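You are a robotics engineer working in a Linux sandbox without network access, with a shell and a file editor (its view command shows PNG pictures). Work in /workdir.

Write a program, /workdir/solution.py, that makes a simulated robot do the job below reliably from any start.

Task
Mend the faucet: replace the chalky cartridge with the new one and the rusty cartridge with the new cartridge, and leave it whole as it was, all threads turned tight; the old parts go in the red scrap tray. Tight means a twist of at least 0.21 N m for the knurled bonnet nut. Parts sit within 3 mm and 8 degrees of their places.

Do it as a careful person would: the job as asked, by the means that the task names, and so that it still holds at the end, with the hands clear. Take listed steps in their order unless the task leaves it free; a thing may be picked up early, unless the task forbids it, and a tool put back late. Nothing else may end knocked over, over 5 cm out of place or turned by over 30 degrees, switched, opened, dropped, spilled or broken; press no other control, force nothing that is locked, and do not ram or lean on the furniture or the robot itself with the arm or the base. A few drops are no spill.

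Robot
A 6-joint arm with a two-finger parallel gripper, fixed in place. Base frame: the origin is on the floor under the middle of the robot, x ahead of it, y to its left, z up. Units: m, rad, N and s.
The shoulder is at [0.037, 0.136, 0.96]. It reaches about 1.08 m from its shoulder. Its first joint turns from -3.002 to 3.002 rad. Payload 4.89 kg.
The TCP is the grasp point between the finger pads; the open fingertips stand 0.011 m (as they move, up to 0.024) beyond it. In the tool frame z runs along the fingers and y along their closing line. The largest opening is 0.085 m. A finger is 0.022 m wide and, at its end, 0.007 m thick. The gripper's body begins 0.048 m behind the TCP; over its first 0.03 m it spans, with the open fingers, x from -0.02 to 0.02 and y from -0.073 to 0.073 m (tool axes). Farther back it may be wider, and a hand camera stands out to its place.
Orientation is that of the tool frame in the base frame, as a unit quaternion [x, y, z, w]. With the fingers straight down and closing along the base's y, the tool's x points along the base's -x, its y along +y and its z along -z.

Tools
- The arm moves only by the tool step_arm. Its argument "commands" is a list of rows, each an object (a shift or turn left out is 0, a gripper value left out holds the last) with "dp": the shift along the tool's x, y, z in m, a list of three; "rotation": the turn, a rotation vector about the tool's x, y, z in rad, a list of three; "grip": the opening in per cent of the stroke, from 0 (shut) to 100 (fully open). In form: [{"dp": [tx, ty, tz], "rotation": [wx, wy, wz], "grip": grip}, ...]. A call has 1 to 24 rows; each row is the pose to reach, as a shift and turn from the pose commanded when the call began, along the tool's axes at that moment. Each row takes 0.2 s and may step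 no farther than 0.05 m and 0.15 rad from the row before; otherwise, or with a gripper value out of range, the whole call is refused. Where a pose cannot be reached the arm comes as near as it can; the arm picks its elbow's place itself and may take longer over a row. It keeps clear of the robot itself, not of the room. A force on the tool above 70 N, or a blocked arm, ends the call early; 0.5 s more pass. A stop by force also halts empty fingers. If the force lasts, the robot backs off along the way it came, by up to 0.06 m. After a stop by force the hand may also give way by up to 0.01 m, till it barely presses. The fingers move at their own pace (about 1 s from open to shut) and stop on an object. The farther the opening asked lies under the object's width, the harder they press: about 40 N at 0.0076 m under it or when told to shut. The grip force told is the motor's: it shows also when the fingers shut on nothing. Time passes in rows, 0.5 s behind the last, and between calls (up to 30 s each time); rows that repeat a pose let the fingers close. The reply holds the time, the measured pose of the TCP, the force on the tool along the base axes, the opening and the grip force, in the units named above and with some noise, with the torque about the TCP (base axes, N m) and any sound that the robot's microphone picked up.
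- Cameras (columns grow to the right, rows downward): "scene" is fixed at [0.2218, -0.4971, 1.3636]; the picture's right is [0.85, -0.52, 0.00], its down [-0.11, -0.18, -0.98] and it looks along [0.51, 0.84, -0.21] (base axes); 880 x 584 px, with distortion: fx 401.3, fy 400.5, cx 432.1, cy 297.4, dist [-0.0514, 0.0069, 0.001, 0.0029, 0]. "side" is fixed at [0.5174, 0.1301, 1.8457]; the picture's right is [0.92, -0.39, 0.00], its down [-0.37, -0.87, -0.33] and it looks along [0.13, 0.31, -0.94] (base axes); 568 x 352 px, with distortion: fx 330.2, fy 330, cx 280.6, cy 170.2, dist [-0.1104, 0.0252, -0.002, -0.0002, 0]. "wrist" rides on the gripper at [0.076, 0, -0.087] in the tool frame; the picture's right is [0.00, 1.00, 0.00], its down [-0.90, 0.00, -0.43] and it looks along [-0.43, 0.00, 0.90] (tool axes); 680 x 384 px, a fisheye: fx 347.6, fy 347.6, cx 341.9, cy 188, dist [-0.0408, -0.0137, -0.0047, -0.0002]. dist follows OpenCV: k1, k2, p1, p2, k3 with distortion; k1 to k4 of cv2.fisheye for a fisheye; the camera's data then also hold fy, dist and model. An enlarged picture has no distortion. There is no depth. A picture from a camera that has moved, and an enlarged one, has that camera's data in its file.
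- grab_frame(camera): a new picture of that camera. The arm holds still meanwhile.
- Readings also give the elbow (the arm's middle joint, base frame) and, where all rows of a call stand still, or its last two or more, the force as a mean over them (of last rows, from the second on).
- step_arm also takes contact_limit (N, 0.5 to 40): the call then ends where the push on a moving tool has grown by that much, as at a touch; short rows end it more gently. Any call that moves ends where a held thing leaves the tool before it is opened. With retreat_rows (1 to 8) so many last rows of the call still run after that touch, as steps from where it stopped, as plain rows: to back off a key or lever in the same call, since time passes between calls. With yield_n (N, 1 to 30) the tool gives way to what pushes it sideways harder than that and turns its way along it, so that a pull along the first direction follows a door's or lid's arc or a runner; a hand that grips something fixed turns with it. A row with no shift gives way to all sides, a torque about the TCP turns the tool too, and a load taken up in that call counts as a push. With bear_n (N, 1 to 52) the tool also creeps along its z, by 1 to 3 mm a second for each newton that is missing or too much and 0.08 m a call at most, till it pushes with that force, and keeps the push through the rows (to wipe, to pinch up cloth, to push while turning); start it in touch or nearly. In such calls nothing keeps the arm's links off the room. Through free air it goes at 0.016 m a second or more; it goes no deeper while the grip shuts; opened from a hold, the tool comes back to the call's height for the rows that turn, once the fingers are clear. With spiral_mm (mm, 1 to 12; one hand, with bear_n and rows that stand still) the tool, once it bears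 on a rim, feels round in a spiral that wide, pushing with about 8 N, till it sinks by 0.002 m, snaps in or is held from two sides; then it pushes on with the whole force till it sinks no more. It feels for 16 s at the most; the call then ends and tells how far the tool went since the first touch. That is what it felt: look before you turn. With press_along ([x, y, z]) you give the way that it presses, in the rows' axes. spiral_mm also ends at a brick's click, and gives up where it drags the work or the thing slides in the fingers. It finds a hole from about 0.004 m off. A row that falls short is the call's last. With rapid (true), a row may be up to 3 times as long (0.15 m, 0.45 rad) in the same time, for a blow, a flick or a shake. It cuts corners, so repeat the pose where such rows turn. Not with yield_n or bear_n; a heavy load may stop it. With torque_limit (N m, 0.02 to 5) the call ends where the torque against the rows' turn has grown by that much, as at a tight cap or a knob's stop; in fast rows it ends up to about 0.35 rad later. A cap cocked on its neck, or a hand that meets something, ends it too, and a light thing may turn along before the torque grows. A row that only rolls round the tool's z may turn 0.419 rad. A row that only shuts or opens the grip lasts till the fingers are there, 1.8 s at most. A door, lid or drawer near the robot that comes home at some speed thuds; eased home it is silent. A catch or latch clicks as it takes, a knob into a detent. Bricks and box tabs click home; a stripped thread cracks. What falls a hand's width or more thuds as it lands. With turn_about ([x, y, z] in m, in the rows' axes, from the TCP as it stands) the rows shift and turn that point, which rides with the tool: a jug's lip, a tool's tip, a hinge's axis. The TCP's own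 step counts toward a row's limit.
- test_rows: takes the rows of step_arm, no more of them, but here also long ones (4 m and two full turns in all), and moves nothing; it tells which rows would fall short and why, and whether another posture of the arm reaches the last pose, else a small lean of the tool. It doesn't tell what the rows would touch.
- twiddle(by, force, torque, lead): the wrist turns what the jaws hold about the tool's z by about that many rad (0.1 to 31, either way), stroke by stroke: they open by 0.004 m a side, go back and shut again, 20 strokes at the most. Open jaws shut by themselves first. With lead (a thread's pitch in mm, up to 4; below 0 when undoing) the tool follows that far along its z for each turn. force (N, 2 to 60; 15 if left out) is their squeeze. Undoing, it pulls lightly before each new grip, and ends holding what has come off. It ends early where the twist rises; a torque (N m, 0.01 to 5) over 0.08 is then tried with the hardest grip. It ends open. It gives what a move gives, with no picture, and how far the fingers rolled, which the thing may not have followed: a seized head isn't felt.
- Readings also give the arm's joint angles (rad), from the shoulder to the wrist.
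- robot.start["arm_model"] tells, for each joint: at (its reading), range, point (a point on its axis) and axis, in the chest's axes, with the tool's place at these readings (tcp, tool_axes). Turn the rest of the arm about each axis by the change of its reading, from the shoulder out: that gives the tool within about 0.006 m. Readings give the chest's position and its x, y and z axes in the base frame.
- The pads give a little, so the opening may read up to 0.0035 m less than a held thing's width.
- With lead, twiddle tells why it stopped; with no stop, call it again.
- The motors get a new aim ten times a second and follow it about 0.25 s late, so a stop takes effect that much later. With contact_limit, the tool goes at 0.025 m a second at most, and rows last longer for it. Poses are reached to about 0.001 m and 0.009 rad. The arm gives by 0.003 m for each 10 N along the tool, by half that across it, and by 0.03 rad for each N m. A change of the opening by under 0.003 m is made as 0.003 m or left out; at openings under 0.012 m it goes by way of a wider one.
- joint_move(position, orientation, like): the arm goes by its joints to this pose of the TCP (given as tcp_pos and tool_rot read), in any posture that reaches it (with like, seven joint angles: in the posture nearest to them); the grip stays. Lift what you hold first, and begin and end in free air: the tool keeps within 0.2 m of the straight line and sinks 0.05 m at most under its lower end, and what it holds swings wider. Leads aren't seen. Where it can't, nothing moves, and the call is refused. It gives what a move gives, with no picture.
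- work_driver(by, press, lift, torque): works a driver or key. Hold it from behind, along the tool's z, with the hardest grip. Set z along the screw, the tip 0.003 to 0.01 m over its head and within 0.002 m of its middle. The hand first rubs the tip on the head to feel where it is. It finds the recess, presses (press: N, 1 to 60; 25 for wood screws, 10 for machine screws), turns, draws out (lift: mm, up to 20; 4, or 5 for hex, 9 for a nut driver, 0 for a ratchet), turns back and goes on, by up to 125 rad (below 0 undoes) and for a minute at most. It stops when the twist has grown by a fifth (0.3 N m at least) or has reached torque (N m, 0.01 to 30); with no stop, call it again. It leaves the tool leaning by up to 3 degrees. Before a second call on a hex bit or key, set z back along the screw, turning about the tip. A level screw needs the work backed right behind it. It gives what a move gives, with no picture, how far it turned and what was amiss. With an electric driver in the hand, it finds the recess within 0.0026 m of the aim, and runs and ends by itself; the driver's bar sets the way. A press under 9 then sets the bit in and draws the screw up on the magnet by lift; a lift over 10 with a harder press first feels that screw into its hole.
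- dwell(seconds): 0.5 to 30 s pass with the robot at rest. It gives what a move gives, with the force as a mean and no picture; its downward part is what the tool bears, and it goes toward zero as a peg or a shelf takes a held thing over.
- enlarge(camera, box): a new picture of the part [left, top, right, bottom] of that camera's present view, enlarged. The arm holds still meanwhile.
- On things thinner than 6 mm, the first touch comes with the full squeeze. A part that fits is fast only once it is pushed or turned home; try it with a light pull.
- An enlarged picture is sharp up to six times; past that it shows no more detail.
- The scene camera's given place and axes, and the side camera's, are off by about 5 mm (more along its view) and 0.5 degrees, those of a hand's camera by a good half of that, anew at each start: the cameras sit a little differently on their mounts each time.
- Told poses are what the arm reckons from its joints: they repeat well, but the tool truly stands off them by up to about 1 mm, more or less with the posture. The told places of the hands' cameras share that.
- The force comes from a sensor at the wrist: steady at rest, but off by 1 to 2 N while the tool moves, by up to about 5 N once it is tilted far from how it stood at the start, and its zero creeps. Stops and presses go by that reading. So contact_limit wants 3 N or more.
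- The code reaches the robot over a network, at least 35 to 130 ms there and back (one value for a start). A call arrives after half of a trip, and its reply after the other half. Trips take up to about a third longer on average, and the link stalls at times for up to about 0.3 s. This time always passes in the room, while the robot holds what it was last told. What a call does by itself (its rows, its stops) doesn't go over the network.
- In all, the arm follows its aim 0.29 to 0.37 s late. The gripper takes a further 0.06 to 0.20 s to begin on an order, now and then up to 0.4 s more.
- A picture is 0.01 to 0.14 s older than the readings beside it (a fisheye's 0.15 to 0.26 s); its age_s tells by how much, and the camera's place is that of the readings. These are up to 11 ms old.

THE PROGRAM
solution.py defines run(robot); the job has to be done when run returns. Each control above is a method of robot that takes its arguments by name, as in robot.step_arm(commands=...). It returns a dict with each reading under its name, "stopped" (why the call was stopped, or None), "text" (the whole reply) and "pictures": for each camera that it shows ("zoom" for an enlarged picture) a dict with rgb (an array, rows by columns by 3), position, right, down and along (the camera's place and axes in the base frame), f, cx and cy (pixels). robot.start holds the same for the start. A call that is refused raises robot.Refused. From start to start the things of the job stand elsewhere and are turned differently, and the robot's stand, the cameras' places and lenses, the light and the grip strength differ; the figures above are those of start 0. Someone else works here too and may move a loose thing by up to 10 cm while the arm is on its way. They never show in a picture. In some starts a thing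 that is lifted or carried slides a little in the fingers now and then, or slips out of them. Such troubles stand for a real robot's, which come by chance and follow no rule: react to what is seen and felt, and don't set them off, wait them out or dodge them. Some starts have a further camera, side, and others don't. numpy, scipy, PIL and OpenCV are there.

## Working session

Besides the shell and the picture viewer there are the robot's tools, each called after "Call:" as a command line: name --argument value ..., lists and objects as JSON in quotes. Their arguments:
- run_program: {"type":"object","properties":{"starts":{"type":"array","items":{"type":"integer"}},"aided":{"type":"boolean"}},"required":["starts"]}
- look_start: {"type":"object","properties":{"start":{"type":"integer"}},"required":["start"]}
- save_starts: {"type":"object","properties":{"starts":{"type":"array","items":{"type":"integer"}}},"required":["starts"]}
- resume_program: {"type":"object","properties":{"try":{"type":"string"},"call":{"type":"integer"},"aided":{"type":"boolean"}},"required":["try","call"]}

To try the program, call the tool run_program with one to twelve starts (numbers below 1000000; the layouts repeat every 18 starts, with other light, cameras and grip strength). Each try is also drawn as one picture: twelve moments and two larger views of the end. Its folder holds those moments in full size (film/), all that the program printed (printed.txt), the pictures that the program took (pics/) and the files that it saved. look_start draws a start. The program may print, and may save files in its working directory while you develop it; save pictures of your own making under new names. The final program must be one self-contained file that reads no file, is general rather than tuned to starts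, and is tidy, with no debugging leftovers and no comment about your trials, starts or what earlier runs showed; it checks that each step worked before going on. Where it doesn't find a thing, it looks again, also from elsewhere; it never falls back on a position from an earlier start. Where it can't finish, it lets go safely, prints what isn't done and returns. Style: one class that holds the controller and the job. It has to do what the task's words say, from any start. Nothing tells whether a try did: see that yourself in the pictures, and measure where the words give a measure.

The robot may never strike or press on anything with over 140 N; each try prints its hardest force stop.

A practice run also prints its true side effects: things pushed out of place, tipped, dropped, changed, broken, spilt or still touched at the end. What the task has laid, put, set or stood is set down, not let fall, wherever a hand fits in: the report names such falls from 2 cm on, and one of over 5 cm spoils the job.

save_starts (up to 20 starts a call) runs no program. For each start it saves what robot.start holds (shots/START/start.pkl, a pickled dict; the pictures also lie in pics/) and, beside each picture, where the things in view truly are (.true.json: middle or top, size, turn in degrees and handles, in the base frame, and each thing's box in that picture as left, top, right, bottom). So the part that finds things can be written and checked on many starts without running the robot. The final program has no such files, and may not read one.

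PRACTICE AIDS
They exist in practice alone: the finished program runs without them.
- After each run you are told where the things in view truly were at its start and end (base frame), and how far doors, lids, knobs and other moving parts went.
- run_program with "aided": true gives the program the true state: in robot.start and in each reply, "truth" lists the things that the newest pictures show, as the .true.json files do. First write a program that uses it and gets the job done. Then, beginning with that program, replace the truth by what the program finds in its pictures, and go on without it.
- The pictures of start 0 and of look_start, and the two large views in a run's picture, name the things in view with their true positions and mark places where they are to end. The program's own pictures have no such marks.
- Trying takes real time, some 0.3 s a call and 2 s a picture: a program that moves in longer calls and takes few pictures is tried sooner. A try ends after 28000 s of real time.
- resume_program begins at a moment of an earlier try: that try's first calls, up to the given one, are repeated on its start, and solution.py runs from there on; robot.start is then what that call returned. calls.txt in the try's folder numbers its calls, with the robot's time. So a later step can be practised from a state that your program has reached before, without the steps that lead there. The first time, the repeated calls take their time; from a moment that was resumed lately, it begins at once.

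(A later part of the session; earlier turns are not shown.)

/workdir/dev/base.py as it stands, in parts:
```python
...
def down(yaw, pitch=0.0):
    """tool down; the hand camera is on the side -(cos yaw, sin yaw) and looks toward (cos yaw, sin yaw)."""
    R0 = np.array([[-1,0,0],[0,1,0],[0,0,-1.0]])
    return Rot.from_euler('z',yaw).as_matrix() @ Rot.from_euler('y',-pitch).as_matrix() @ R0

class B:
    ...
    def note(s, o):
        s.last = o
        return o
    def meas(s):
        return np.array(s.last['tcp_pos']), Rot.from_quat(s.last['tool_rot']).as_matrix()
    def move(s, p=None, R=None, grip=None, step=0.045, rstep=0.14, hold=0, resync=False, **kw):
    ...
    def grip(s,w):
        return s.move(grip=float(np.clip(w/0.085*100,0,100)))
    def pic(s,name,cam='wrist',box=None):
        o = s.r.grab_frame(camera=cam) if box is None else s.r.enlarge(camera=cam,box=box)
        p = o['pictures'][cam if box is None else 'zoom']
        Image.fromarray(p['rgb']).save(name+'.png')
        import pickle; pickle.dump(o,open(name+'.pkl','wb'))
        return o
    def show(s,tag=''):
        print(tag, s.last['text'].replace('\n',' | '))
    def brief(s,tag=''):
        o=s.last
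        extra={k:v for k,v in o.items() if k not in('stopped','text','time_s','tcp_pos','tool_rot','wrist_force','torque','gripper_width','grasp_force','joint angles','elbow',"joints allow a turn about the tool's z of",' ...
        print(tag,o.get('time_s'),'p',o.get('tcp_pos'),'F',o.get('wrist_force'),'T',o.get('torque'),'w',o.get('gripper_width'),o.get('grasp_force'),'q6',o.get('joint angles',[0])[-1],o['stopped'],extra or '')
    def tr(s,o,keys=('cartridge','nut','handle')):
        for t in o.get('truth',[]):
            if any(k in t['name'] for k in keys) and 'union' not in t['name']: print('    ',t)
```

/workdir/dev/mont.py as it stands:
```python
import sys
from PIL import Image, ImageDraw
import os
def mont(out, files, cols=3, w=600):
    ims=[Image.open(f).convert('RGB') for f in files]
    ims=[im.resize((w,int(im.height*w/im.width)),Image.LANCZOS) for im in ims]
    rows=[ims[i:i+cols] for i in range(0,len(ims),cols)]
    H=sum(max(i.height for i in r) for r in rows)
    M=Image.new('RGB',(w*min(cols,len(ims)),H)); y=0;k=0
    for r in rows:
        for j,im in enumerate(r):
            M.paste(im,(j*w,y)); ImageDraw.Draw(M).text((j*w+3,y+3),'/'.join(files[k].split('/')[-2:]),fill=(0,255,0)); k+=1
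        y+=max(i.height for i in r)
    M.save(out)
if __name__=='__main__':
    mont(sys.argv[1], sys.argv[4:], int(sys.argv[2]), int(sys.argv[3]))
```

```bash
cd /workdir/runs/004_start1; grep -v "^     {" printed.txt | cut -c1-400;  python3 ../../dev/mont.py ../../pics/m.png 3 600 hot_held.png hot_top.png hot_side.png hot_topz.png hot_sidez.png cold_sidez.png
```

```text
at 3.3 p [0.5753, 0.4214, 0.8761] F [0.5, 0.0, 0.5] T [0.0, 0.07, 0.01] w 0.0644 0.0 q6 -0.264 None 
grip 4.9 p [0.5749, 0.4219, 0.8762] F [-1.4, 1.9, 1.0] T [0.04, 0.06, 0.01] w 0.0435 41.1 q6 -0.264 None {'mean force': [-0.78, 1.07, 0.82]}
pull 5.9 p [0.5749, 0.4219, 0.8762] F [0.1, 0.6, -4.8] T [0.05, 0.01, 0.01] w 0.0435 40.9 q6 -0.264 None 
pull 6.9 p [0.5749, 0.4219, 0.8763] F [0.6, -0.1, -10.5] T [0.06, 0.01, 0.02] w 0.0435 40.9 q6 -0.264 None 
pull 7.9 p [0.5753, 0.4221, 0.883] F [0.1, 0.1, -0.7] T [-0.01, 0.02, -0.01] w 0.0435 40.7 q6 -0.264 None {'heard': 'pop'}
pull 8.8 p [0.5748, 0.4219, 0.8837] F [0.1, 0.1, -0.8] T [-0.01, 0.02, -0.01] w 0.0435 40.6 q6 -0.264 None 
pull 9.8 p [0.5749, 0.4219, 0.8856] F [0.4, -0.2, -1.0] T [0.03, 0.05, 0.01] w 0.0435 40.3 q6 -0.264 None 
pull 10.8 p [0.5749, 0.4219, 0.8881] F [0.2, 0.0, -1.1] T [0.0, 0.03, 0.0] w 0.0435 40.3 q6 -0.264 None 
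pull 11.8 p [0.575, 0.4218, 0.89] F [0.2, 0.2, -1.2] T [-0.02, 0.03, -0.02] w 0.0435 40.9 q6 -0.264 None 
pull 12.8 p [0.575, 0.4219, 0.8918] F [0.3, -0.1, -1.3] T [0.03, 0.05, -0.01] w 0.0435 40.7 q6 -0.264 None 
pull 13.8 p [0.5752, 0.4219, 0.8937] F [0.4, 0.0, -1.4] T [0.01, 0.06, -0.01] w 0.0435 40.8 q6 -0.264 None 
pull 14.7 p [0.575, 0.4219, 0.896] F [0.3, 0.1, -1.6] T [-0.01, 0.04, -0.02] w 0.0435 41.1 q6 -0.264 None 
pull 15.7 p [0.5748, 0.4221, 0.8981] F [0.3, 0.5, -1.4] T [-0.06, 0.04, -0.02] w 0.0435 40.6 q6 -0.264 None 
pull 16.7 p [0.5748, 0.4219, 0.9001] F [0.3, 0.2, -1.2] T [-0.03, 0.05, -0.02] w 0.0435 40.6 q6 -0.264 None 
pull 17.7 p [0.5751, 0.4219, 0.9019] F [0.2, 0.0, -1.4] T [0.01, 0.04, -0.01] w 0.0435 40.2 q6 -0.264 None 
pull 18.7 p [0.575, 0.422, 0.9041] F [0.1, 0.2, -1.4] T [-0.03, 0.02, 0.0] w 0.0435 40.7 q6 -0.264 None 
pull 19.6 p [0.5749, 0.422, 0.9061] F [0.4, 0.2, -1.5] T [-0.03, 0.05, 0.0] w 0.0435 40.9 q6 -0.264 None 
up 20.8 p [0.5748, 0.422, 0.9601] F [-0.1, -0.1, -1.8] T [0.01, 0.0, -0.01] w 0.0435 40.7 q6 -0.264 None 
down 26.1 p [0.6709, 0.5099, 0.8121] F [0.4, -0.1, 0.1] T [0.06, 0.0, 0.01] w 0.0435 40.3 q6 -0.222 stopped in row 1: the force on the tool changed by as much as was asked; the commanded pose now lies on the row's line, as far along as the tool got {'stopped in row 1': "the force on the tool changed by as much as was asked; the commanded pose now lies on the row's line, as far along as the tool go
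at 41.5 p [0.7151, 0.2747, 0.8755] F [0.2, 0.3, -0.1] T [-0.03, 0.04, 0.0] w 0.0655 0.0 q6 -0.545 None 
grip 43.1 p [0.7155, 0.2741, 0.8768] F [1.7, -1.0, 0.8] T [-0.14, -0.03, 0.0] w 0.0435 40.9 q6 -0.545 None {'mean force': [0.88, -0.36, 0.26]}
pull 44.1 p [0.7155, 0.2741, 0.8768] F [0.6, 0.3, -2.8] T [-0.11, -0.06, -0.01] w 0.0435 41.4 q6 -0.545 None 
pull 45.1 p [0.7155, 0.2741, 0.8768] F [0.3, 0.6, -8.6] T [-0.11, -0.05, -0.01] w 0.0435 40.5 q6 -0.545 None 
pull 46.1 p [0.7155, 0.2741, 0.8768] F [-0.3, 0.5, -14.8] T [-0.1, -0.07, -0.02] w 0.0435 40.2 q6 -0.545 None 
pull 47.0 p [0.7159, 0.2742, 0.8845] F [0.2, 0.1, -1.1] T [0.0, 0.05, -0.01] w 0.0435 40.7 q6 -0.546 None {'heard': 'pop'}
pull 48.0 p [0.7157, 0.2741, 0.8858] F [0.5, 0.1, -1.4] T [-0.01, 0.07, -0.01] w 0.0435 41.0 q6 -0.546 None 
pull 49.0 p [0.7157, 0.2742, 0.8877] F [0.3, 0.0, -1.0] T [0.0, 0.05, -0.01] w 0.0435 41.3 q6 -0.546 None 
pull 50.0 p [0.7158, 0.2742, 0.89] F [0.3, -0.5, -1.1] T [0.06, 0.06, -0.01] w 0.0435 40.4 q6 -0.546 None 
pull 51.0 p [0.7158, 0.2741, 0.8921] F [-0.2, -0.1, -1.2] T [0.01, -0.03, -0.01] w 0.0435 41.1 q6 -0.546 None 
pull 52.0 p [0.7156, 0.2741, 0.8941] F [0.1, -0.4, -1.3] T [0.06, 0.03, 0.0] w 0.0435 40.6 q6 -0.546 None 
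pull 52.9 p [0.7156, 0.2743, 0.8963] F [0.2, -0.3, -1.2] T [0.04, 0.03, -0.01] w 0.0435 41.0 q6 -0.546 None 
pull 53.9 p [0.7158, 0.2743, 0.8981] F [0.1, -0.2, -1.3] T [0.04, 0.02, -0.02] w 0.0435 40.5 q6 -0.546 None 
pull 54.9 p [0.7158, 0.2741, 0.8998] F [0.4, -0.6, -1.5] T [0.08, 0.06, -0.01] w 0.0435 40.7 q6 -0.546 None 
pull 55.9 p [0.7156, 0.2744, 0.9019] F [0.1, -0.5, -1.4] T [0.08, 0.02, -0.01] w 0.0435 40.7 q6 -0.546 None 
pull 56.9 p [0.7158, 0.274, 0.9038] F [0.4, -0.3, -1.5] T [0.05, 0.05, -0.02] w 0.0435 41.0 q6 -0.546 None 
pull 57.8 p [0.716, 0.2741, 0.9062] F [0.2, -0.4, -1.3] T [0.06, 0.03, -0.01] w 0.0435 40.8 q6 -0.546 None 
up 59.0 p [0.7155, 0.2747, 0.96] F [0.1, -0.1, -1.6] T [0.02, 0.03, -0.01] w 0.0435 41.0 q6 -0.543 None 
down 64.2 p [0.8105, 0.3629, 0.8127] F [0.1, 0.1, 0.6] T [0.01, -0.04, 0.0] w 0.0435 41.2 q6 -0.463 stopped in row 1: the force on the tool changed by as much as was asked; the commanded pose now lies on the row's line, as far along as the tool got {'stopped in row 1': "the force on the tool changed by as much as was asked; the commanded pose now lies on the row's line, as far along as the tool go
```

View /workdir/pics/m.png

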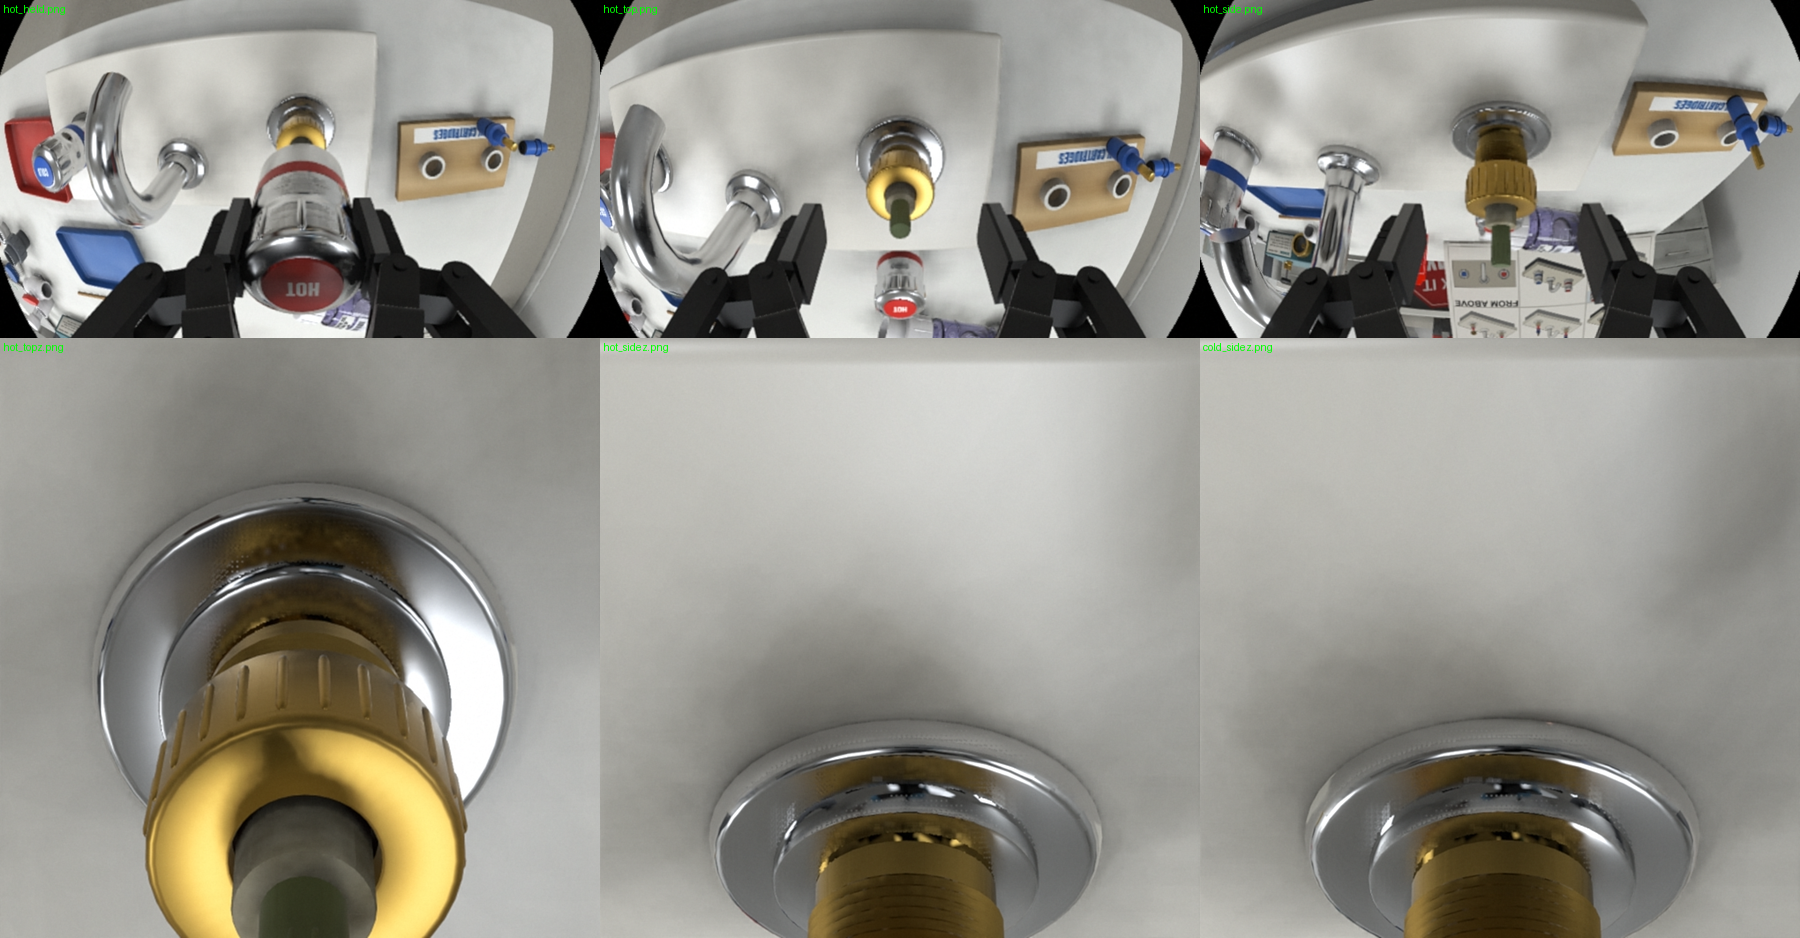

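```bash
cd /workdir; cat dev/base.py > solution.py; cat >> solution.py <<'EOF'

def run(robot):
    b=B(robot)
    yaw=np.radians(43)
    u=np.array([np.cos(yaw),np.sin(yaw),0]); v=np.array([np.sin(yaw),-np.cos(yaw),0])
    for name,H,sg in (('hot',np.array([0.5752,0.4222,0]),1),):
        Z=lambda z: np.array([0,0,z])
        b.move(H+Z(1.0),down(yaw),grip=55)
        b.move(H+Z(0.90))
        b.move(H+Z(0.860),step=0.01); b.brief('at')
        b.pic('at')
        b.grip(0.025); b.brief('grip')
        b.pic('grip')
        for i in range(6):
            o=b.note(robot.twiddle(by=-6.28,force=40,lead=-1.5)); b.show('tw')
            b.p,b.R=b.meas()
            o=b.pic('tw%d'%i); b.tr(o,('bonnet','chalky'))
            if b.last['grasp_force']>5: break
        b.move(b.p+Z(0.05),step=0.005); b.brief('up')
        o=b.pic('up'); b.tr(o,('bonnet','chalky'))
EOF
```

```text
(no output)
```

Call:
resume_program --try "004_start1" --call 66 --aided true

```text
start 1: the program ran to its end; ended at 262 s after 18 calls; force stops 0; side effects: fc nut hot is still touched; picture: runs/005_start1/film.png
truly, at the start (base frame, m): demonstration faucet middle [0.645, 0.348, 0.849], turned -47.0 degrees; new cartridge middle [0.394, 0.665, 0.772], turned 48.0 degrees; new cartridge middle [0.449, 0.571, 0.804], turned -147.0 degrees; hot handle middle [0.575, 0.422, 0.86], turned -47.0 degrees; cold handle middle [0.715, 0.274, 0.86], turned -47.0 degrees; scrap top [0.865, 0.172, 0.764], turned -52.0 degrees; plywood cartridge holder middle [0.492, 0.585, 0.772], turned -41.0 degrees
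truly, at the end (base frame, m): demonstration faucet middle [0.645, 0.348, 0.849], turned -47.0 degrees; new cartridge middle [0.394, 0.665, 0.772], turned 48.0 degrees; new cartridge middle [0.449, 0.571, 0.804], turned -147.0 degrees; knurled bonnet nut middle [0.575, 0.422, 0.915], turned 93.0 degrees; hot handle middle [0.671, 0.51, 0.795], turned -47.0 degrees; knurled bonnet nut middle [0.715, 0.274, 0.853], turned -47.0 degrees; cold handle middle [0.81, 0.363, 0.795], turned -47.0 degrees; chalky cartridge middle [0.575, 0.423, 0.856], turned -47.0 degrees; rusty cartridge middle [0.716, 0.274, 0.856], turned -47.0 degrees; scrap top [0.865, 0.172, 0.764], turned -52.0 degrees; plywood cartridge holder middle [0.492, 0.585, 0.772], turned -41.0 degrees; outlet tailpiece middle [0.752, 0.579, 0.791], turned -159.0 degrees; outlet union nut middle [0.746, 0.596, 0.791], turned 21.0 degrees; clear check valve middle [0.724, 0.653, 0.791], turned 21.0 degrees; inlet union nut middle [0.702, 0.71, 0.791], turned -159.0 degrees; inlet tailpiece middle [0.695, 0.727, 0.791], turned 21.0 degrees
truly, parts that move: desk sign back leaf turns from -20 (shut) to 0 (open) degrees: 0 at the start, 0 to 0 on the way, 0 at the end
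foot_top_z': [0.824, 0.888]}
tw time_s: 249.3 | tcp_pos: [0.5752, 0.4219, 0.8666] | tool_rot: [-0.367, 0.93, 0.012, 0.003] | wrist_force: [0.3, 0.4, -0.3] | mean force: [0.22, 0.42, -0.3] | torque: [-0.06, 0.06, -0.01] | gripper_width: 0.0488 | grasp_force: 0.0 | joint angles: [0.475, 0.548, 0.0, 1.604, 2.161, 1.548, -0.276] | elbow: [0.2539, 0.1082, 1.3229] | chest position: [0.0, -0.0001, 0.9598] | chest axes: [[1.0, 0.0, 0.0], [0.0, 1.0, 0.0], [0.0, 0.0, 1.0]] | fingers rolled: -6.283 | strokes: 4
     {'name': 'knurled bonnet nut', 'centre': [0.575, 0.422, 0.859], 'size': [0.033, 0.033, 0.017], 'yaw': -47.0, 'tilt': 0, 'foot_top_z': [0.851, 0.868]}
     {'name': 'knurled bonnet nut', 'centre': [0.715, 0.274, 0.853], 'size': [0.033, 0.033, 0.017], 'yaw': -47.0, 'tilt': 0, 'foot_top_z': [0.845, 0.862]}
     {'name': 'chalky cartridge', 'centre': [0.576, 0.423, 0.856], 'size': [0.023, 0.023, 0.064], 'yaw': -47.0, 'tilt': 0, 'foot_top_z': [0.824, 0.888]}
tw time_s: 258.9 | tcp_pos: [0.5749, 0.4221, 0.8718] | tool_rot: [1.0, 0.027, -0.002, -0.011] | wrist_force: [0.1, 0.1, -1.6] | torque: [-0.02, 0.02, -0.01] | gripper_width: 0.0333 | grasp_force: 40.2 | joint angles: [0.476, 0.543, 0.0, 1.597, 2.145, 1.55, -2.721] | elbow: [0.2522, 0.1071, 1.3241] | chest position: [0.0, -0.0001, 0.9598] | chest axes: [[1.0, 0.0, 0.0], [0.0, 1.0, 0.0], [0.0, 0.0, 1.0]] | fingers rolled: -2.443 | strokes: 2 | stopped: it has come off its thread and is still held
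     {'name': 'knurled bonnet nut', 'centre': [0.575, 0.422, 0.864], 'size': [0.033, 0.033, 0.017], 'yaw': 93.0, 'tilt': 2, 'foot_top_z': [0.855, 0.874]}
     {'name': 'knurled bonnet nut', 'centre': [0.715, 0.274, 0.853], 'size': [0.033, 0.033, 0.017], 'yaw': -47.0, 'tilt': 0, 'foot_top_z': [0.845, 0.862]}
     {'name': 'chalky cartridge', 'centre': [0.575, 0.423, 0.856], 'size': [0.023, 0.023, 0.064], 'yaw': -47.0, 'tilt': 0, 'foot_top_z': [0.824, 0.888]}
up 262.2 p [0.5748, 0.422, 0.9221] F [0.4, 0.5, -1.6] T [-0.08, 0.07, -0.01] w 0.0333 41.1 q6 -2.721 None 
     {'name': 'knurled bonnet nut', 'centre': [0.575, 0.422, 0.915], 'size': [0.033, 0.033, 0.017], 'yaw': 93.0, 'tilt': 2, 'foot_top_z': [0.905, 0.924]}
     {'name': 'knurled bonnet nut', 'centre': [0.715, 0.274, 0.853], 'size': [0.033, 0.033, 0.017], 'yaw': -47.0, 'tilt': 0, 'foot_top_z': [0.845, 0.862]}
     {'name': 'chalky cartridge', 'centre': [0.575, 0.423, 0.856], 'size': [0.023, 0.023, 0.064], 'yaw': -47.0, 'tilt': 0, 'foot_top_z': [0.824, 0.888]}
```

```bash
cd /workdir/runs/005_start1; cat printed.txt | grep -v "0.274" | cut -c1-600; cat calls.txt | tail -20; python3 ../../dev/mont.py ../../pics/m.png 3 600 at.png grip.png tw0.png tw3.png tw4.png up.png
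```

```text
at 79.7 p [0.5754, 0.4222, 0.8592] F [-0.1, 0.0, -0.1] T [0.0, -0.02, -0.01] w 0.0464 0.1 q6 -0.265 None 
grip 82.0 p [0.5752, 0.4224, 0.8595] F [0.0, 0.0, 0.2] T [0.01, 0.0, -0.01] w 0.0329 31.8 q6 -0.267 None {'mean force': [-0.21, 0.33, 0.26]}
tw time_s: 123.1 | tcp_pos: [0.5754, 0.4223, 0.8616] | tool_rot: [-0.366, 0.931, 0.003, 0.005] | wrist_force: [0.4, -0.1, 0.0] | mean force: [0.42, -0.04, -0.12] | torque: [0.01, 0.06, -0.02] | gripper_width: 0.0488 | grasp_force: 0.0 | joint angles: [0.482, 0.555, 0.0, 1.607, 2.175, 1.566, -0.267] | elbow: [0.255, 0.11, 1.321] | chest position: [0.0, -0.0001, 0.9598] | chest axes: [[1.0, 0.0, 0.0], [0.0, 1.0, 0.0], [0.0, 0.0, 1.0]] | fingers rolled: -6.283 | strokes: 4
     {'name': 'knurled bonnet nut', 'centre': [0.575, 0.422, 0.855], 'size': [0.033, 0.033, 0.017], 'yaw': -47.0, 'tilt': 0, 'foot_top_z': [0.846, 0.863]}
     {'name': 'chalky cartridge', 'centre': [0.576, 0.423, 0.856], 'size': [0.023, 0.023, 0.064], 'yaw': -47.0, 'tilt': 0, 'foot_top_z': [0.824, 0.888]}
tw time_s: 165.8 | tcp_pos: [0.5752, 0.422, 0.8634] | tool_rot: [-0.367, 0.93, 0.004, 0.004] | wrist_force: [0.1, 0.1, 0.1] | mean force: [0.16, 0.26, -0.12] | torque: [-0.03, 0.02, -0.01] | gripper_width: 0.0488 | grasp_force: 0.1 | joint angles: [0.482, 0.553, 0.0, 1.606, 2.168, 1.564, -0.269] | elbow: [0.2548, 0.11, 1.322] | chest position: [0.0, -0.0001, 0.9598] | chest axes: [[1.0, 0.0, 0.0], [0.0, 1.0, 0.0], [0.0, 0.0, 1.0]] | fingers rolled: -6.283 | strokes: 4
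     {'name': 'knurled bonnet nut', 'centre': [0.575, 0.422, 0.856], 'size': [0.033, 0.033, 0.017], 'yaw': -47.0, 'tilt': 0, 'foot_top_z': [0.848, 0.865]}
     {'name': 'chalky cartridge', 'centre': [0.576, 0.423, 0.856], 'size': [0.023, 0.023, 0.064], 'yaw': -47.0, 'tilt': 0, 'foot_top_z': [0.824, 0.888]}
tw time_s: 207.1 | tcp_pos: [0.5753, 0.4223, 0.8648] | tool_rot: [-0.366, 0.931, 0.011, 0.004] | wrist_force: [-0.1, 0.4, -0.5] | mean force: [-0.02, 0.37, -0.44] | torque: [-0.07, 0.0, -0.01] | gripper_width: 0.0488 | grasp_force: 0.1 | joint angles: [0.476, 0.55, 0.0, 1.606, 2.168, 1.55, -0.272] | elbow: [0.2538, 0.108, 1.3219] | chest position: [0.0, -0.0001, 0.9598] | chest axes: [[1.0, 0.0, 0.0], [0.0, 1.0, 0.0], [0.0, 0.0, 1.0]] | fingers rolled: -6.283 | strokes: 4
     {'name': 'knurled bonnet nut', 'centre': [0.575, 0.422, 0.858], 'size': [0.033, 0.033, 0.017], 'yaw': -47.0, 'tilt': 0, 'foot_top_z': [0.849, 0.866]}
     {'name': 'chalky cartridge', 'centre': [0.576, 0.423, 0.856], 'size': [0.023, 0.023, 0.064], 'yaw': -47.0, 'tilt': 0, 'foot_top_z': [0.824, 0.888]}
tw time_s: 249.3 | tcp_pos: [0.5752, 0.4219, 0.8666] | tool_rot: [-0.367, 0.93, 0.012, 0.003] | wrist_force: [0.3, 0.4, -0.3] | mean force: [0.22, 0.42, -0.3] | torque: [-0.06, 0.06, -0.01] | gripper_width: 0.0488 | grasp_force: 0.0 | joint angles: [0.475, 0.548, 0.0, 1.604, 2.161, 1.548, -0.276] | elbow: [0.2539, 0.1082, 1.3229] | chest position: [0.0, -0.0001, 0.9598] | chest axes: [[1.0, 0.0, 0.0], [0.0, 1.0, 0.0], [0.0, 0.0, 1.0]] | fingers rolled: -6.283 | strokes: 4
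     {'name': 'knurled bonnet nut', 'centre': [0.575, 0.422, 0.859], 'size': [0.033, 0.033, 0.017], 'yaw': -47.0, 'tilt': 0, 'foot_top_z': [0.851, 0.868]}
     {'name': 'chalky cartridge', 'centre': [0.576, 0.423, 0.856], 'size': [0.023, 0.023, 0.064], 'yaw': -47.0, 'tilt': 0, 'foot_top_z': [0.824, 0.888]}
tw time_s: 258.9 | tcp_pos: [0.5749, 0.4221, 0.8718] | tool_rot: [1.0, 0.027, -0.002, -0.011] | wrist_force: [0.1, 0.1, -1.6] | torque: [-0.02, 0.02, -0.01] | gripper_width: 0.0333 | grasp_force: 40.2 | joint angles: [0.476, 0.543, 0.0, 1.597, 2.145, 1.55, -2.721] | elbow: [0.2522, 0.1071, 1.3241] | chest position: [0.0, -0.0001, 0.9598] | chest axes: [[1.0, 0.0, 0.0], [0.0, 1.0, 0.0], [0.0, 0.0, 1.0]] | fingers rolled: -2.443 | strokes: 2 | stopped: it has come off its thread and is still held
     {'name': 'knurled bonnet nut', 'centre': [0.575, 0.422, 0.864], 'size': [0.033, 0.033, 0.017], 'yaw': 93.0, 'tilt': 2, 'foot_top_z': [0.855, 0.874]}
     {'name': 'chalky cartridge', 'centre': [0.575, 0.423, 0.856], 'size': [0.023, 0.023, 0.064], 'yaw': -47.0, 'tilt': 0, 'foot_top_z': [0.824, 0.888]}
up 262.2 p [0.5748, 0.422, 0.9221] F [0.4, 0.5, -1.6] T [-0.08, 0.07, -0.01] w 0.0333 41.1 q6 -2.721 None 
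     {'name': 'knurled bonnet nut', 'centre': [0.575, 0.422, 0.915], 'size': [0.033, 0.033, 0.017], 'yaw': 93.0, 'tilt': 2, 'foot_top_z': [0.905, 0.924]}
     {'name': 'chalky cartridge', 'centre': [0.575, 0.423, 0.856], 'size': [0.023, 0.023, 0.064], 'yaw': -47.0, 'tilt': 0, 'foot_top_z': [0.824, 0.888]}
65 72.6 s enlarge
66 74.8 s step_arm
67 76.6 s step_arm
68 78.0 s step_arm
69 79.7 s step_arm
70 79.9 s grab_frame
71 82.0 s step_arm
72 82.2 s grab_frame
73 123.1 s twiddle
74 123.3 s grab_frame
75 165.8 s twiddle
76 166.0 s grab_frame
77 207.1 s twiddle
78 207.2 s grab_frame
79 249.3 s twiddle
80 249.5 s grab_frame
81 258.9 s twiddle
82 259.1 s grab_frame
83 262.2 s step_arm
84 262.4 s grab_frame
```

View /workdir/pics/m.png

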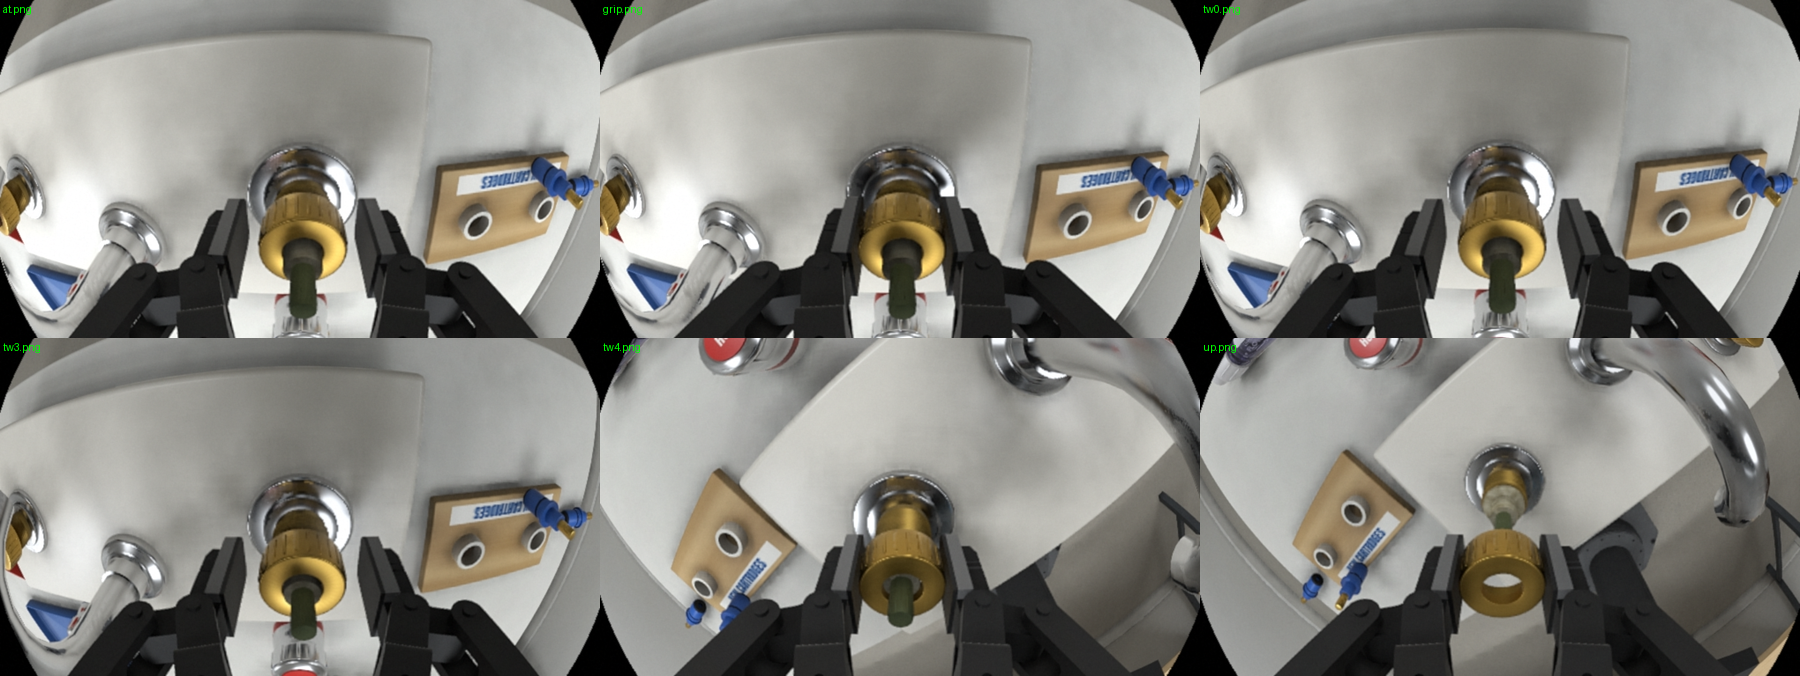

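```bash
cd /workdir; cat dev/base.py > solution.py; cat >> solution.py <<'EOF'

def run(robot):
    b=B(robot)
    yaw=np.radians(43)
    u=np.array([np.cos(yaw),np.sin(yaw),0]); v=np.array([np.sin(yaw),-np.cos(yaw),0])
    H=np.array([0.5753,0.4223,0])
    Z=lambda z: np.array([0,0,z])
    b.move(H+Z(0.93),down(yaw))
    b.pic('nutheld','wrist',[260,190,420,350])
    P=H-0.05*u
    b.move(P+Z(0.93)); b.move(P+Z(0.85))
    b.move(P+Z(0.815),contact_limit=4); b.brief('nut down')
    b.grip(0.048); b.move(P+Z(0.92))
    o=b.pic('nutdown'); b.tr(o,('bonnet','chalky'))
    b.move(H+Z(0.92)); b.move(H+Z(0.90))
    b.pic('old','wrist',[270,130,410,270])
    b.move(H+Z(0.881),grip=35,step=0.01)
    b.grip(0.0); b.brief('grip')
    for i in range(1,16):
        b.move(H+Z(0.881+0.002*i)); b.brief('pull')
    b.move(H+Z(0.95)); b.brief('up')
    o=b.pic('oldheld'); b.tr(o,('bonnet','chalky'))
    b.pic('oldheldz','wrist',[260,170,420,330])
    T=np.array([0.865,0.172,0])
    b.move(H+Z(1.03)); b.move(T+Z(1.03)); b.move(T+Z(0.84))
    b.move(T+Z(0.80),contact_limit=4); b.brief('old down')
    b.grip(0.03); b.move(T+Z(0.90))
    o=b.pic('tray'); b.tr(o,('bonnet','chalky'))
    b.move(T+Z(1.03)); b.move(H+Z(1.03),grip=100); b.move(H+Z(0.89))
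    b.pic('bore'); b.pic('borez','wrist',[280,140,400,260])
    b.move(H+Z(0.89)+0.06*u)
    b.pic('bore2'); b.pic('bore2z','wrist',[280,0,400,120])
    b.move(H+Z(0.96))
    N=np.array([0.449,0.571,0])
    b.move(N+Z(0.96),grip=40); b.move(N+Z(0.86)); b.move(N+Z(0.829),step=0.01)
    b.grip(0); b.brief('grip new')
    b.move(N+Z(0.95)); b.pic('newheld'); o=b.pic('newheldz','wrist',[260,170,420,330]); b.tr(o,('new',))
    b.move(H+Z(0.95)); b.move(H+Z(0.915))
    b.pic('above'); o=b.pic('abovez','wrist',[260,130,420,290]); b.tr(o,('new',))
    for i in range(1,20):
        b.move(H+Z(0.915-0.002*i)); b.brief('push')
        if b.last['wrist_force'][2]>25: break
    o=b.pic('in','wrist',[260,170,420,330]); b.tr(o,('new',))
EOF
```

```text
(no output)
```

Call:
resume_program --try "005_start1" --call 83 --aided true

```text
start 1: the program ran to its end; ended at 328 s after 60 calls; force stops 2, the hardest at 70 N; side effects: fc new cold is still touched; picture: runs/006_start1/film.png
truly, at the start (base frame, m): demonstration faucet middle [0.645, 0.348, 0.849], turned -47.0 degrees; new cartridge middle [0.394, 0.665, 0.772], turned 48.0 degrees; new cartridge middle [0.449, 0.571, 0.804], turned -147.0 degrees; hot handle middle [0.575, 0.422, 0.86], turned -47.0 degrees; cold handle middle [0.715, 0.274, 0.86], turned -47.0 degrees; scrap top [0.865, 0.172, 0.764], turned -52.0 degrees; plywood cartridge holder middle [0.492, 0.585, 0.772], turned -41.0 degrees
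truly, at the end (base frame, m): demonstration faucet middle [0.645, 0.348, 0.849], turned -47.0 degrees; new cartridge middle [0.394, 0.665, 0.772], turned 48.0 degrees; new cartridge middle [0.576, 0.422, 0.92], turned -147.0 degrees; knurled bonnet nut middle [0.843, 0.184, 0.772], turned -38.0 degrees; hot handle middle [0.671, 0.51, 0.795], turned -47.0 degrees; knurled bonnet nut middle [0.715, 0.274, 0.853], turned -47.0 degrees; cold handle middle [0.81, 0.363, 0.795], turned -47.0 degrees; chalky cartridge middle [0.576, 0.423, 0.856], turned -47.0 degrees; rusty cartridge middle [0.716, 0.274, 0.856], turned -47.0 degrees; scrap top [0.865, 0.172, 0.764], turned -52.0 degrees; plywood cartridge holder middle [0.492, 0.585, 0.772], turned -41.0 degrees; outlet tailpiece middle [0.752, 0.579, 0.791], turned -159.0 degrees; outlet union nut middle [0.746, 0.596, 0.791], turned 21.0 degrees; clear check valve middle [0.724, 0.653, 0.791], turned 21.0 degrees; inlet union nut middle [0.702, 0.71, 0.791], turned -159.0 degrees; inlet tailpiece middle [0.695, 0.727, 0.791], turned 21.0 degrees
'2, the hardest at 70 N'}
up 293.8 p [0.5753, 0.4224, 0.9508] F [-0.1, 0.8, -1.3] T [-0.12, -0.01, -0.01] w 0.0329 39.2 q6 -0.269 None {'stops so far': '2, the hardest at 70 N'}
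     {'name': 'knurled bonnet nut', 'centre': [0.575, 0.422, 0.936], 'size': [0.033, 0.033, 0.017], 'yaw': -41.0, 'tilt': 0, 'foot_top_z': [0.928, 0.945]}
     {'name': 'knurled bonnet nut', 'centre': [0.715, 0.274, 0.853], 'size': [0.033, 0.033, 0.017], 'yaw': -47.0, 'tilt': 0, 'foot_top_z': [0.845, 0.862]}
     {'name': 'chalky cartridge', 'centre': [0.575, 0.423, 0.856], 'size': [0.023, 0.023, 0.064], 'yaw': -47.0, 'tilt': 0, 'foot_top_z': [0.824, 0.888]}
old down 302.4 p [0.8658, 0.1719, 0.8016] F [0.2, 0.3, -0.6] T [-0.05, 0.02, 0.01] w 0.0329 39.1 q6 -0.705 None {'stops so far': '2, the hardest at 70 N'}
     {'name': 'knurled bonnet nut', 'centre': [0.865, 0.172, 0.887], 'size': [0.033, 0.033, 0.017], 'yaw': -41.0, 'tilt': 0, 'foot_top_z': [0.878, 0.896]}
     {'name': 'knurled bonnet nut', 'centre': [0.715, 0.274, 0.853], 'size': [0.033, 0.033, 0.017], 'yaw': -47.0, 'tilt': 0, 'foot_top_z': [0.845, 0.862]}
     {'name': 'chalky cartridge', 'centre': [0.575, 0.423, 0.856], 'size': [0.023, 0.023, 0.064], 'yaw': -47.0, 'tilt': 0, 'foot_top_z': [0.824, 0.888]}
grip new 321.5 p [0.4492, 0.5713, 0.8294] F [0.1, 1.0, 0.1] T [-0.11, 0.05, 0.01] w 0.0137 41.0 q6 0.026 None {'mean force': [0.24, 0.84, 0.16], 'stops so far': '2, the hardest at 70 N'}
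     {'name': 'new cartridge', 'centre': [0.394, 0.665, 0.772], 'size': [0.023, 0.023, 0.064], 'yaw': 48.0, 'tilt': 85, 'foot_top_z': [0.755, 0.788]}
     {'name': 'new cartridge', 'centre': [0.448, 0.571, 0.925], 'size': [0.023, 0.023, 0.064], 'yaw': -147.0, 'tilt': 1, 'foot_top_z': [0.893, 0.958]}
     {'name': 'new cartridge', 'centre': [0.394, 0.665, 0.772], 'size': [0.023, 0.023, 0.064], 'yaw': 48.0, 'tilt': 85, 'foot_top_z': [0.755, 0.788]}
     {'name': 'new cartridge', 'centre': [0.576, 0.422, 0.92], 'size': [0.023, 0.023, 0.064], 'yaw': -147.0, 'tilt': 1, 'foot_top_z': [0.888, 0.952]}
push 328.1 p [0.5766, 0.4228, 0.9441] F [-7.2, -2.8, 61.4] T [-0.24, 0.32, 0.01] w 0.0137 41.0 q6 -0.269 None {'stops so far': '2, the hardest at 70 N'}
     {'name': 'new cartridge', 'centre': [0.394, 0.665, 0.772], 'size': [0.023, 0.023, 0.064], 'yaw': 48.0, 'tilt': 85, 'foot_top_z': [0.755, 0.788]}
     {'name': 'new cartridge', 'centre': [0.576, 0.422, 0.92], 'size': [0.023, 0.023, 0.064], 'yaw': -147.0, 'tilt': 1, 'foot_top_z': [0.888, 0.952]}
```

```bash
cd /workdir/runs/006_start1; cat printed.txt | grep -v "0.274" | cut -c1-330 | head -12; python3 ../../dev/mont.py ../../pics/m.png 3 600 nutheld.png nutdown.png tray.png bore.png borez.png newheldz.png
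```

```text
nut down 270.9 p [0.5387, 0.3887, 0.8449] F [0.0, 1.4, 0.6] T [-0.13, 0.03, 0.0] w 0.0329 40.9 q6 -0.29 stopped in row 1: the force on the tool passed its limit at 70 N (the readings are from after the stop); the commanded pose is now the measured one {'stops so far': '1, the hardest at 70 N', 'stopped in row 1': 'the force on t
     {'name': 'knurled bonnet nut', 'centre': [0.539, 0.388, 0.906], 'size': [0.033, 0.033, 0.017], 'yaw': -41.0, 'tilt': 0, 'foot_top_z': [0.898, 0.915]}
     {'name': 'chalky cartridge', 'centre': [0.575, 0.423, 0.856], 'size': [0.023, 0.023, 0.064], 'yaw': -47.0, 'tilt': 0, 'foot_top_z': [0.824, 0.888]}
grip 278.1 p [0.5753, 0.4222, 0.8817] F [0.2, 0.1, 0.1] T [-0.03, 0.04, 0.01] w 0.0329 39.4 q6 -0.269 None {'mean force': [0.23, 0.32, -0.02], 'stops so far': '2, the hardest at 70 N'}
pull 279.0 p [0.5753, 0.4223, 0.8835] F [0.3, 0.4, -0.5] T [-0.06, 0.05, 0.0] w 0.0329 39.8 q6 -0.269 None {'stops so far': '2, the hardest at 70 N'}
pull 280.0 p [0.5752, 0.4223, 0.8862] F [0.1, 0.5, -1.2] T [-0.08, 0.03, -0.02] w 0.0329 39.5 q6 -0.269 None {'stops so far': '2, the hardest at 70 N'}
pull 281.0 p [0.5752, 0.4222, 0.888] F [0.2, 0.3, -1.2] T [-0.05, 0.04, -0.01] w 0.0329 39.7 q6 -0.269 None {'stops so far': '2, the hardest at 70 N'}
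pull 282.0 p [0.5753, 0.4223, 0.89] F [0.3, 0.4, -1.7] T [-0.06, 0.06, -0.02] w 0.0329 39.4 q6 -0.269 None {'stops so far': '2, the hardest at 70 N'}
pull 283.0 p [0.5752, 0.4222, 0.8918] F [0.2, 0.6, -1.7] T [-0.09, 0.05, -0.01] w 0.0329 39.0 q6 -0.269 None {'stops so far': '2, the hardest at 70 N'}
pull 283.9 p [0.5752, 0.4223, 0.8938] F [0.4, 0.7, -2.0] T [-0.11, 0.07, -0.01] w 0.0329 39.1 q6 -0.269 None {'stops so far': '2, the hardest at 70 N'}
pull 284.9 p [0.5752, 0.4225, 0.8957] F [0.7, 0.8, -1.6] T [-0.12, 0.12, -0.02] w 0.0329 39.5 q6 -0.269 None {'stops so far': '2, the hardest at 70 N'}
pull 285.9 p [0.5752, 0.4223, 0.8974] F [0.6, 0.9, -1.7] T [-0.13, 0.09, -0.02] w 0.0329 38.9 q6 -0.269 None {'stops so far': '2, the hardest at 70 N'}
```

View /workdir/pics/m.png

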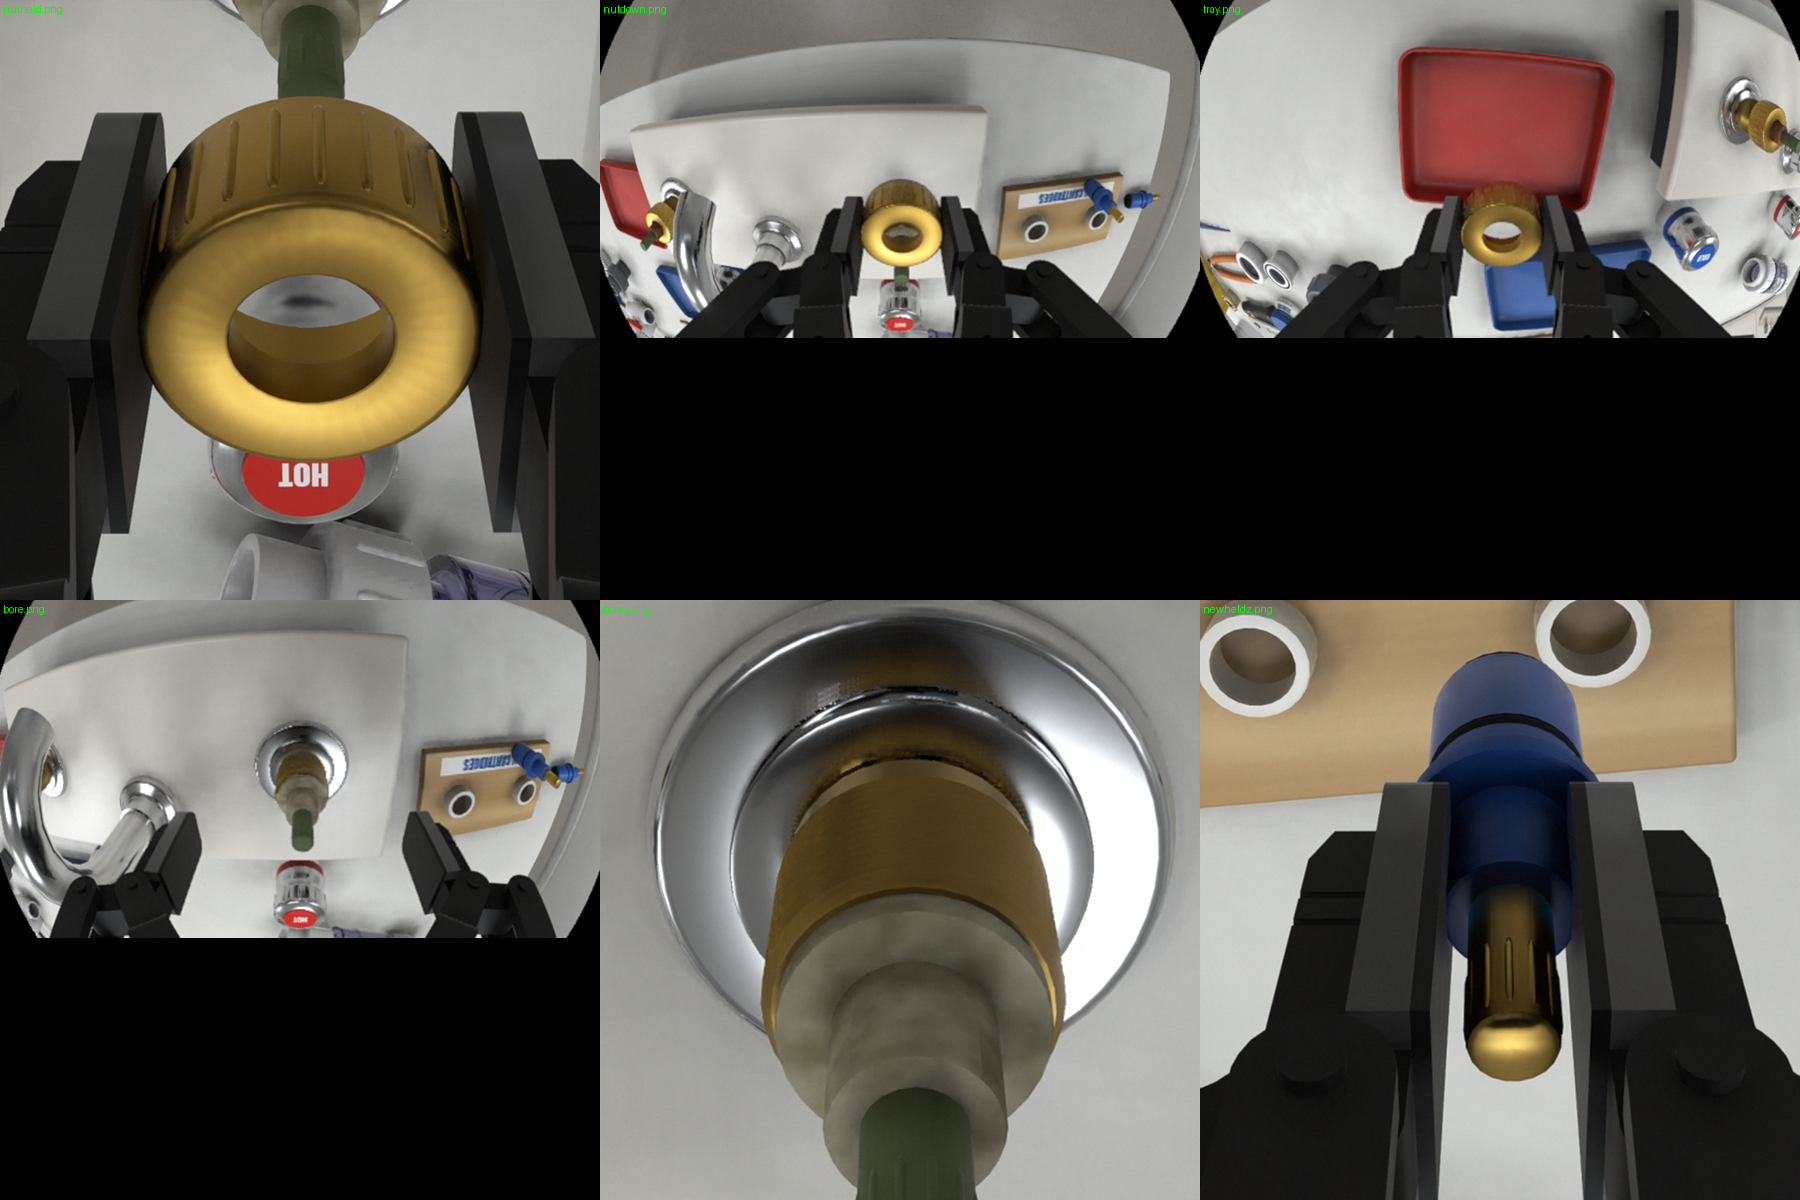

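```bash
cd /workdir; cat dev/base.py > solution.py; cat >> solution.py <<'EOF'

def run(robot):
    b=B(robot)
    yaw=np.radians(43)
    u=np.array([np.cos(yaw),np.sin(yaw),0]); v=np.array([np.sin(yaw),-np.cos(yaw),0])
    H=np.array([0.5753,0.4223,0])
    Z=lambda z: np.array([0,0,z])
    b.move(H+Z(0.93),down(yaw))
    P=H-0.05*u
    b.move(P+Z(0.93)); b.move(P+Z(0.86)); b.brief()
    o=b.pic('a'); b.tr(o,('bonnet',))
    for i in range(1,40):
        b.move(P+Z(0.86-0.001*i)); b.brief('down')
        if b.last['wrist_force'][2]>4 or b.last['stopped']: break
    o=b.pic('b'); b.tr(o,('bonnet',))
    b.grip(0.048); b.brief('open'); b.move(P+Z(0.92)); b.brief('up')
    o=b.pic('nutdown'); b.tr(o,('bonnet','chalky'))
EOF
```

```text
(no output)
```

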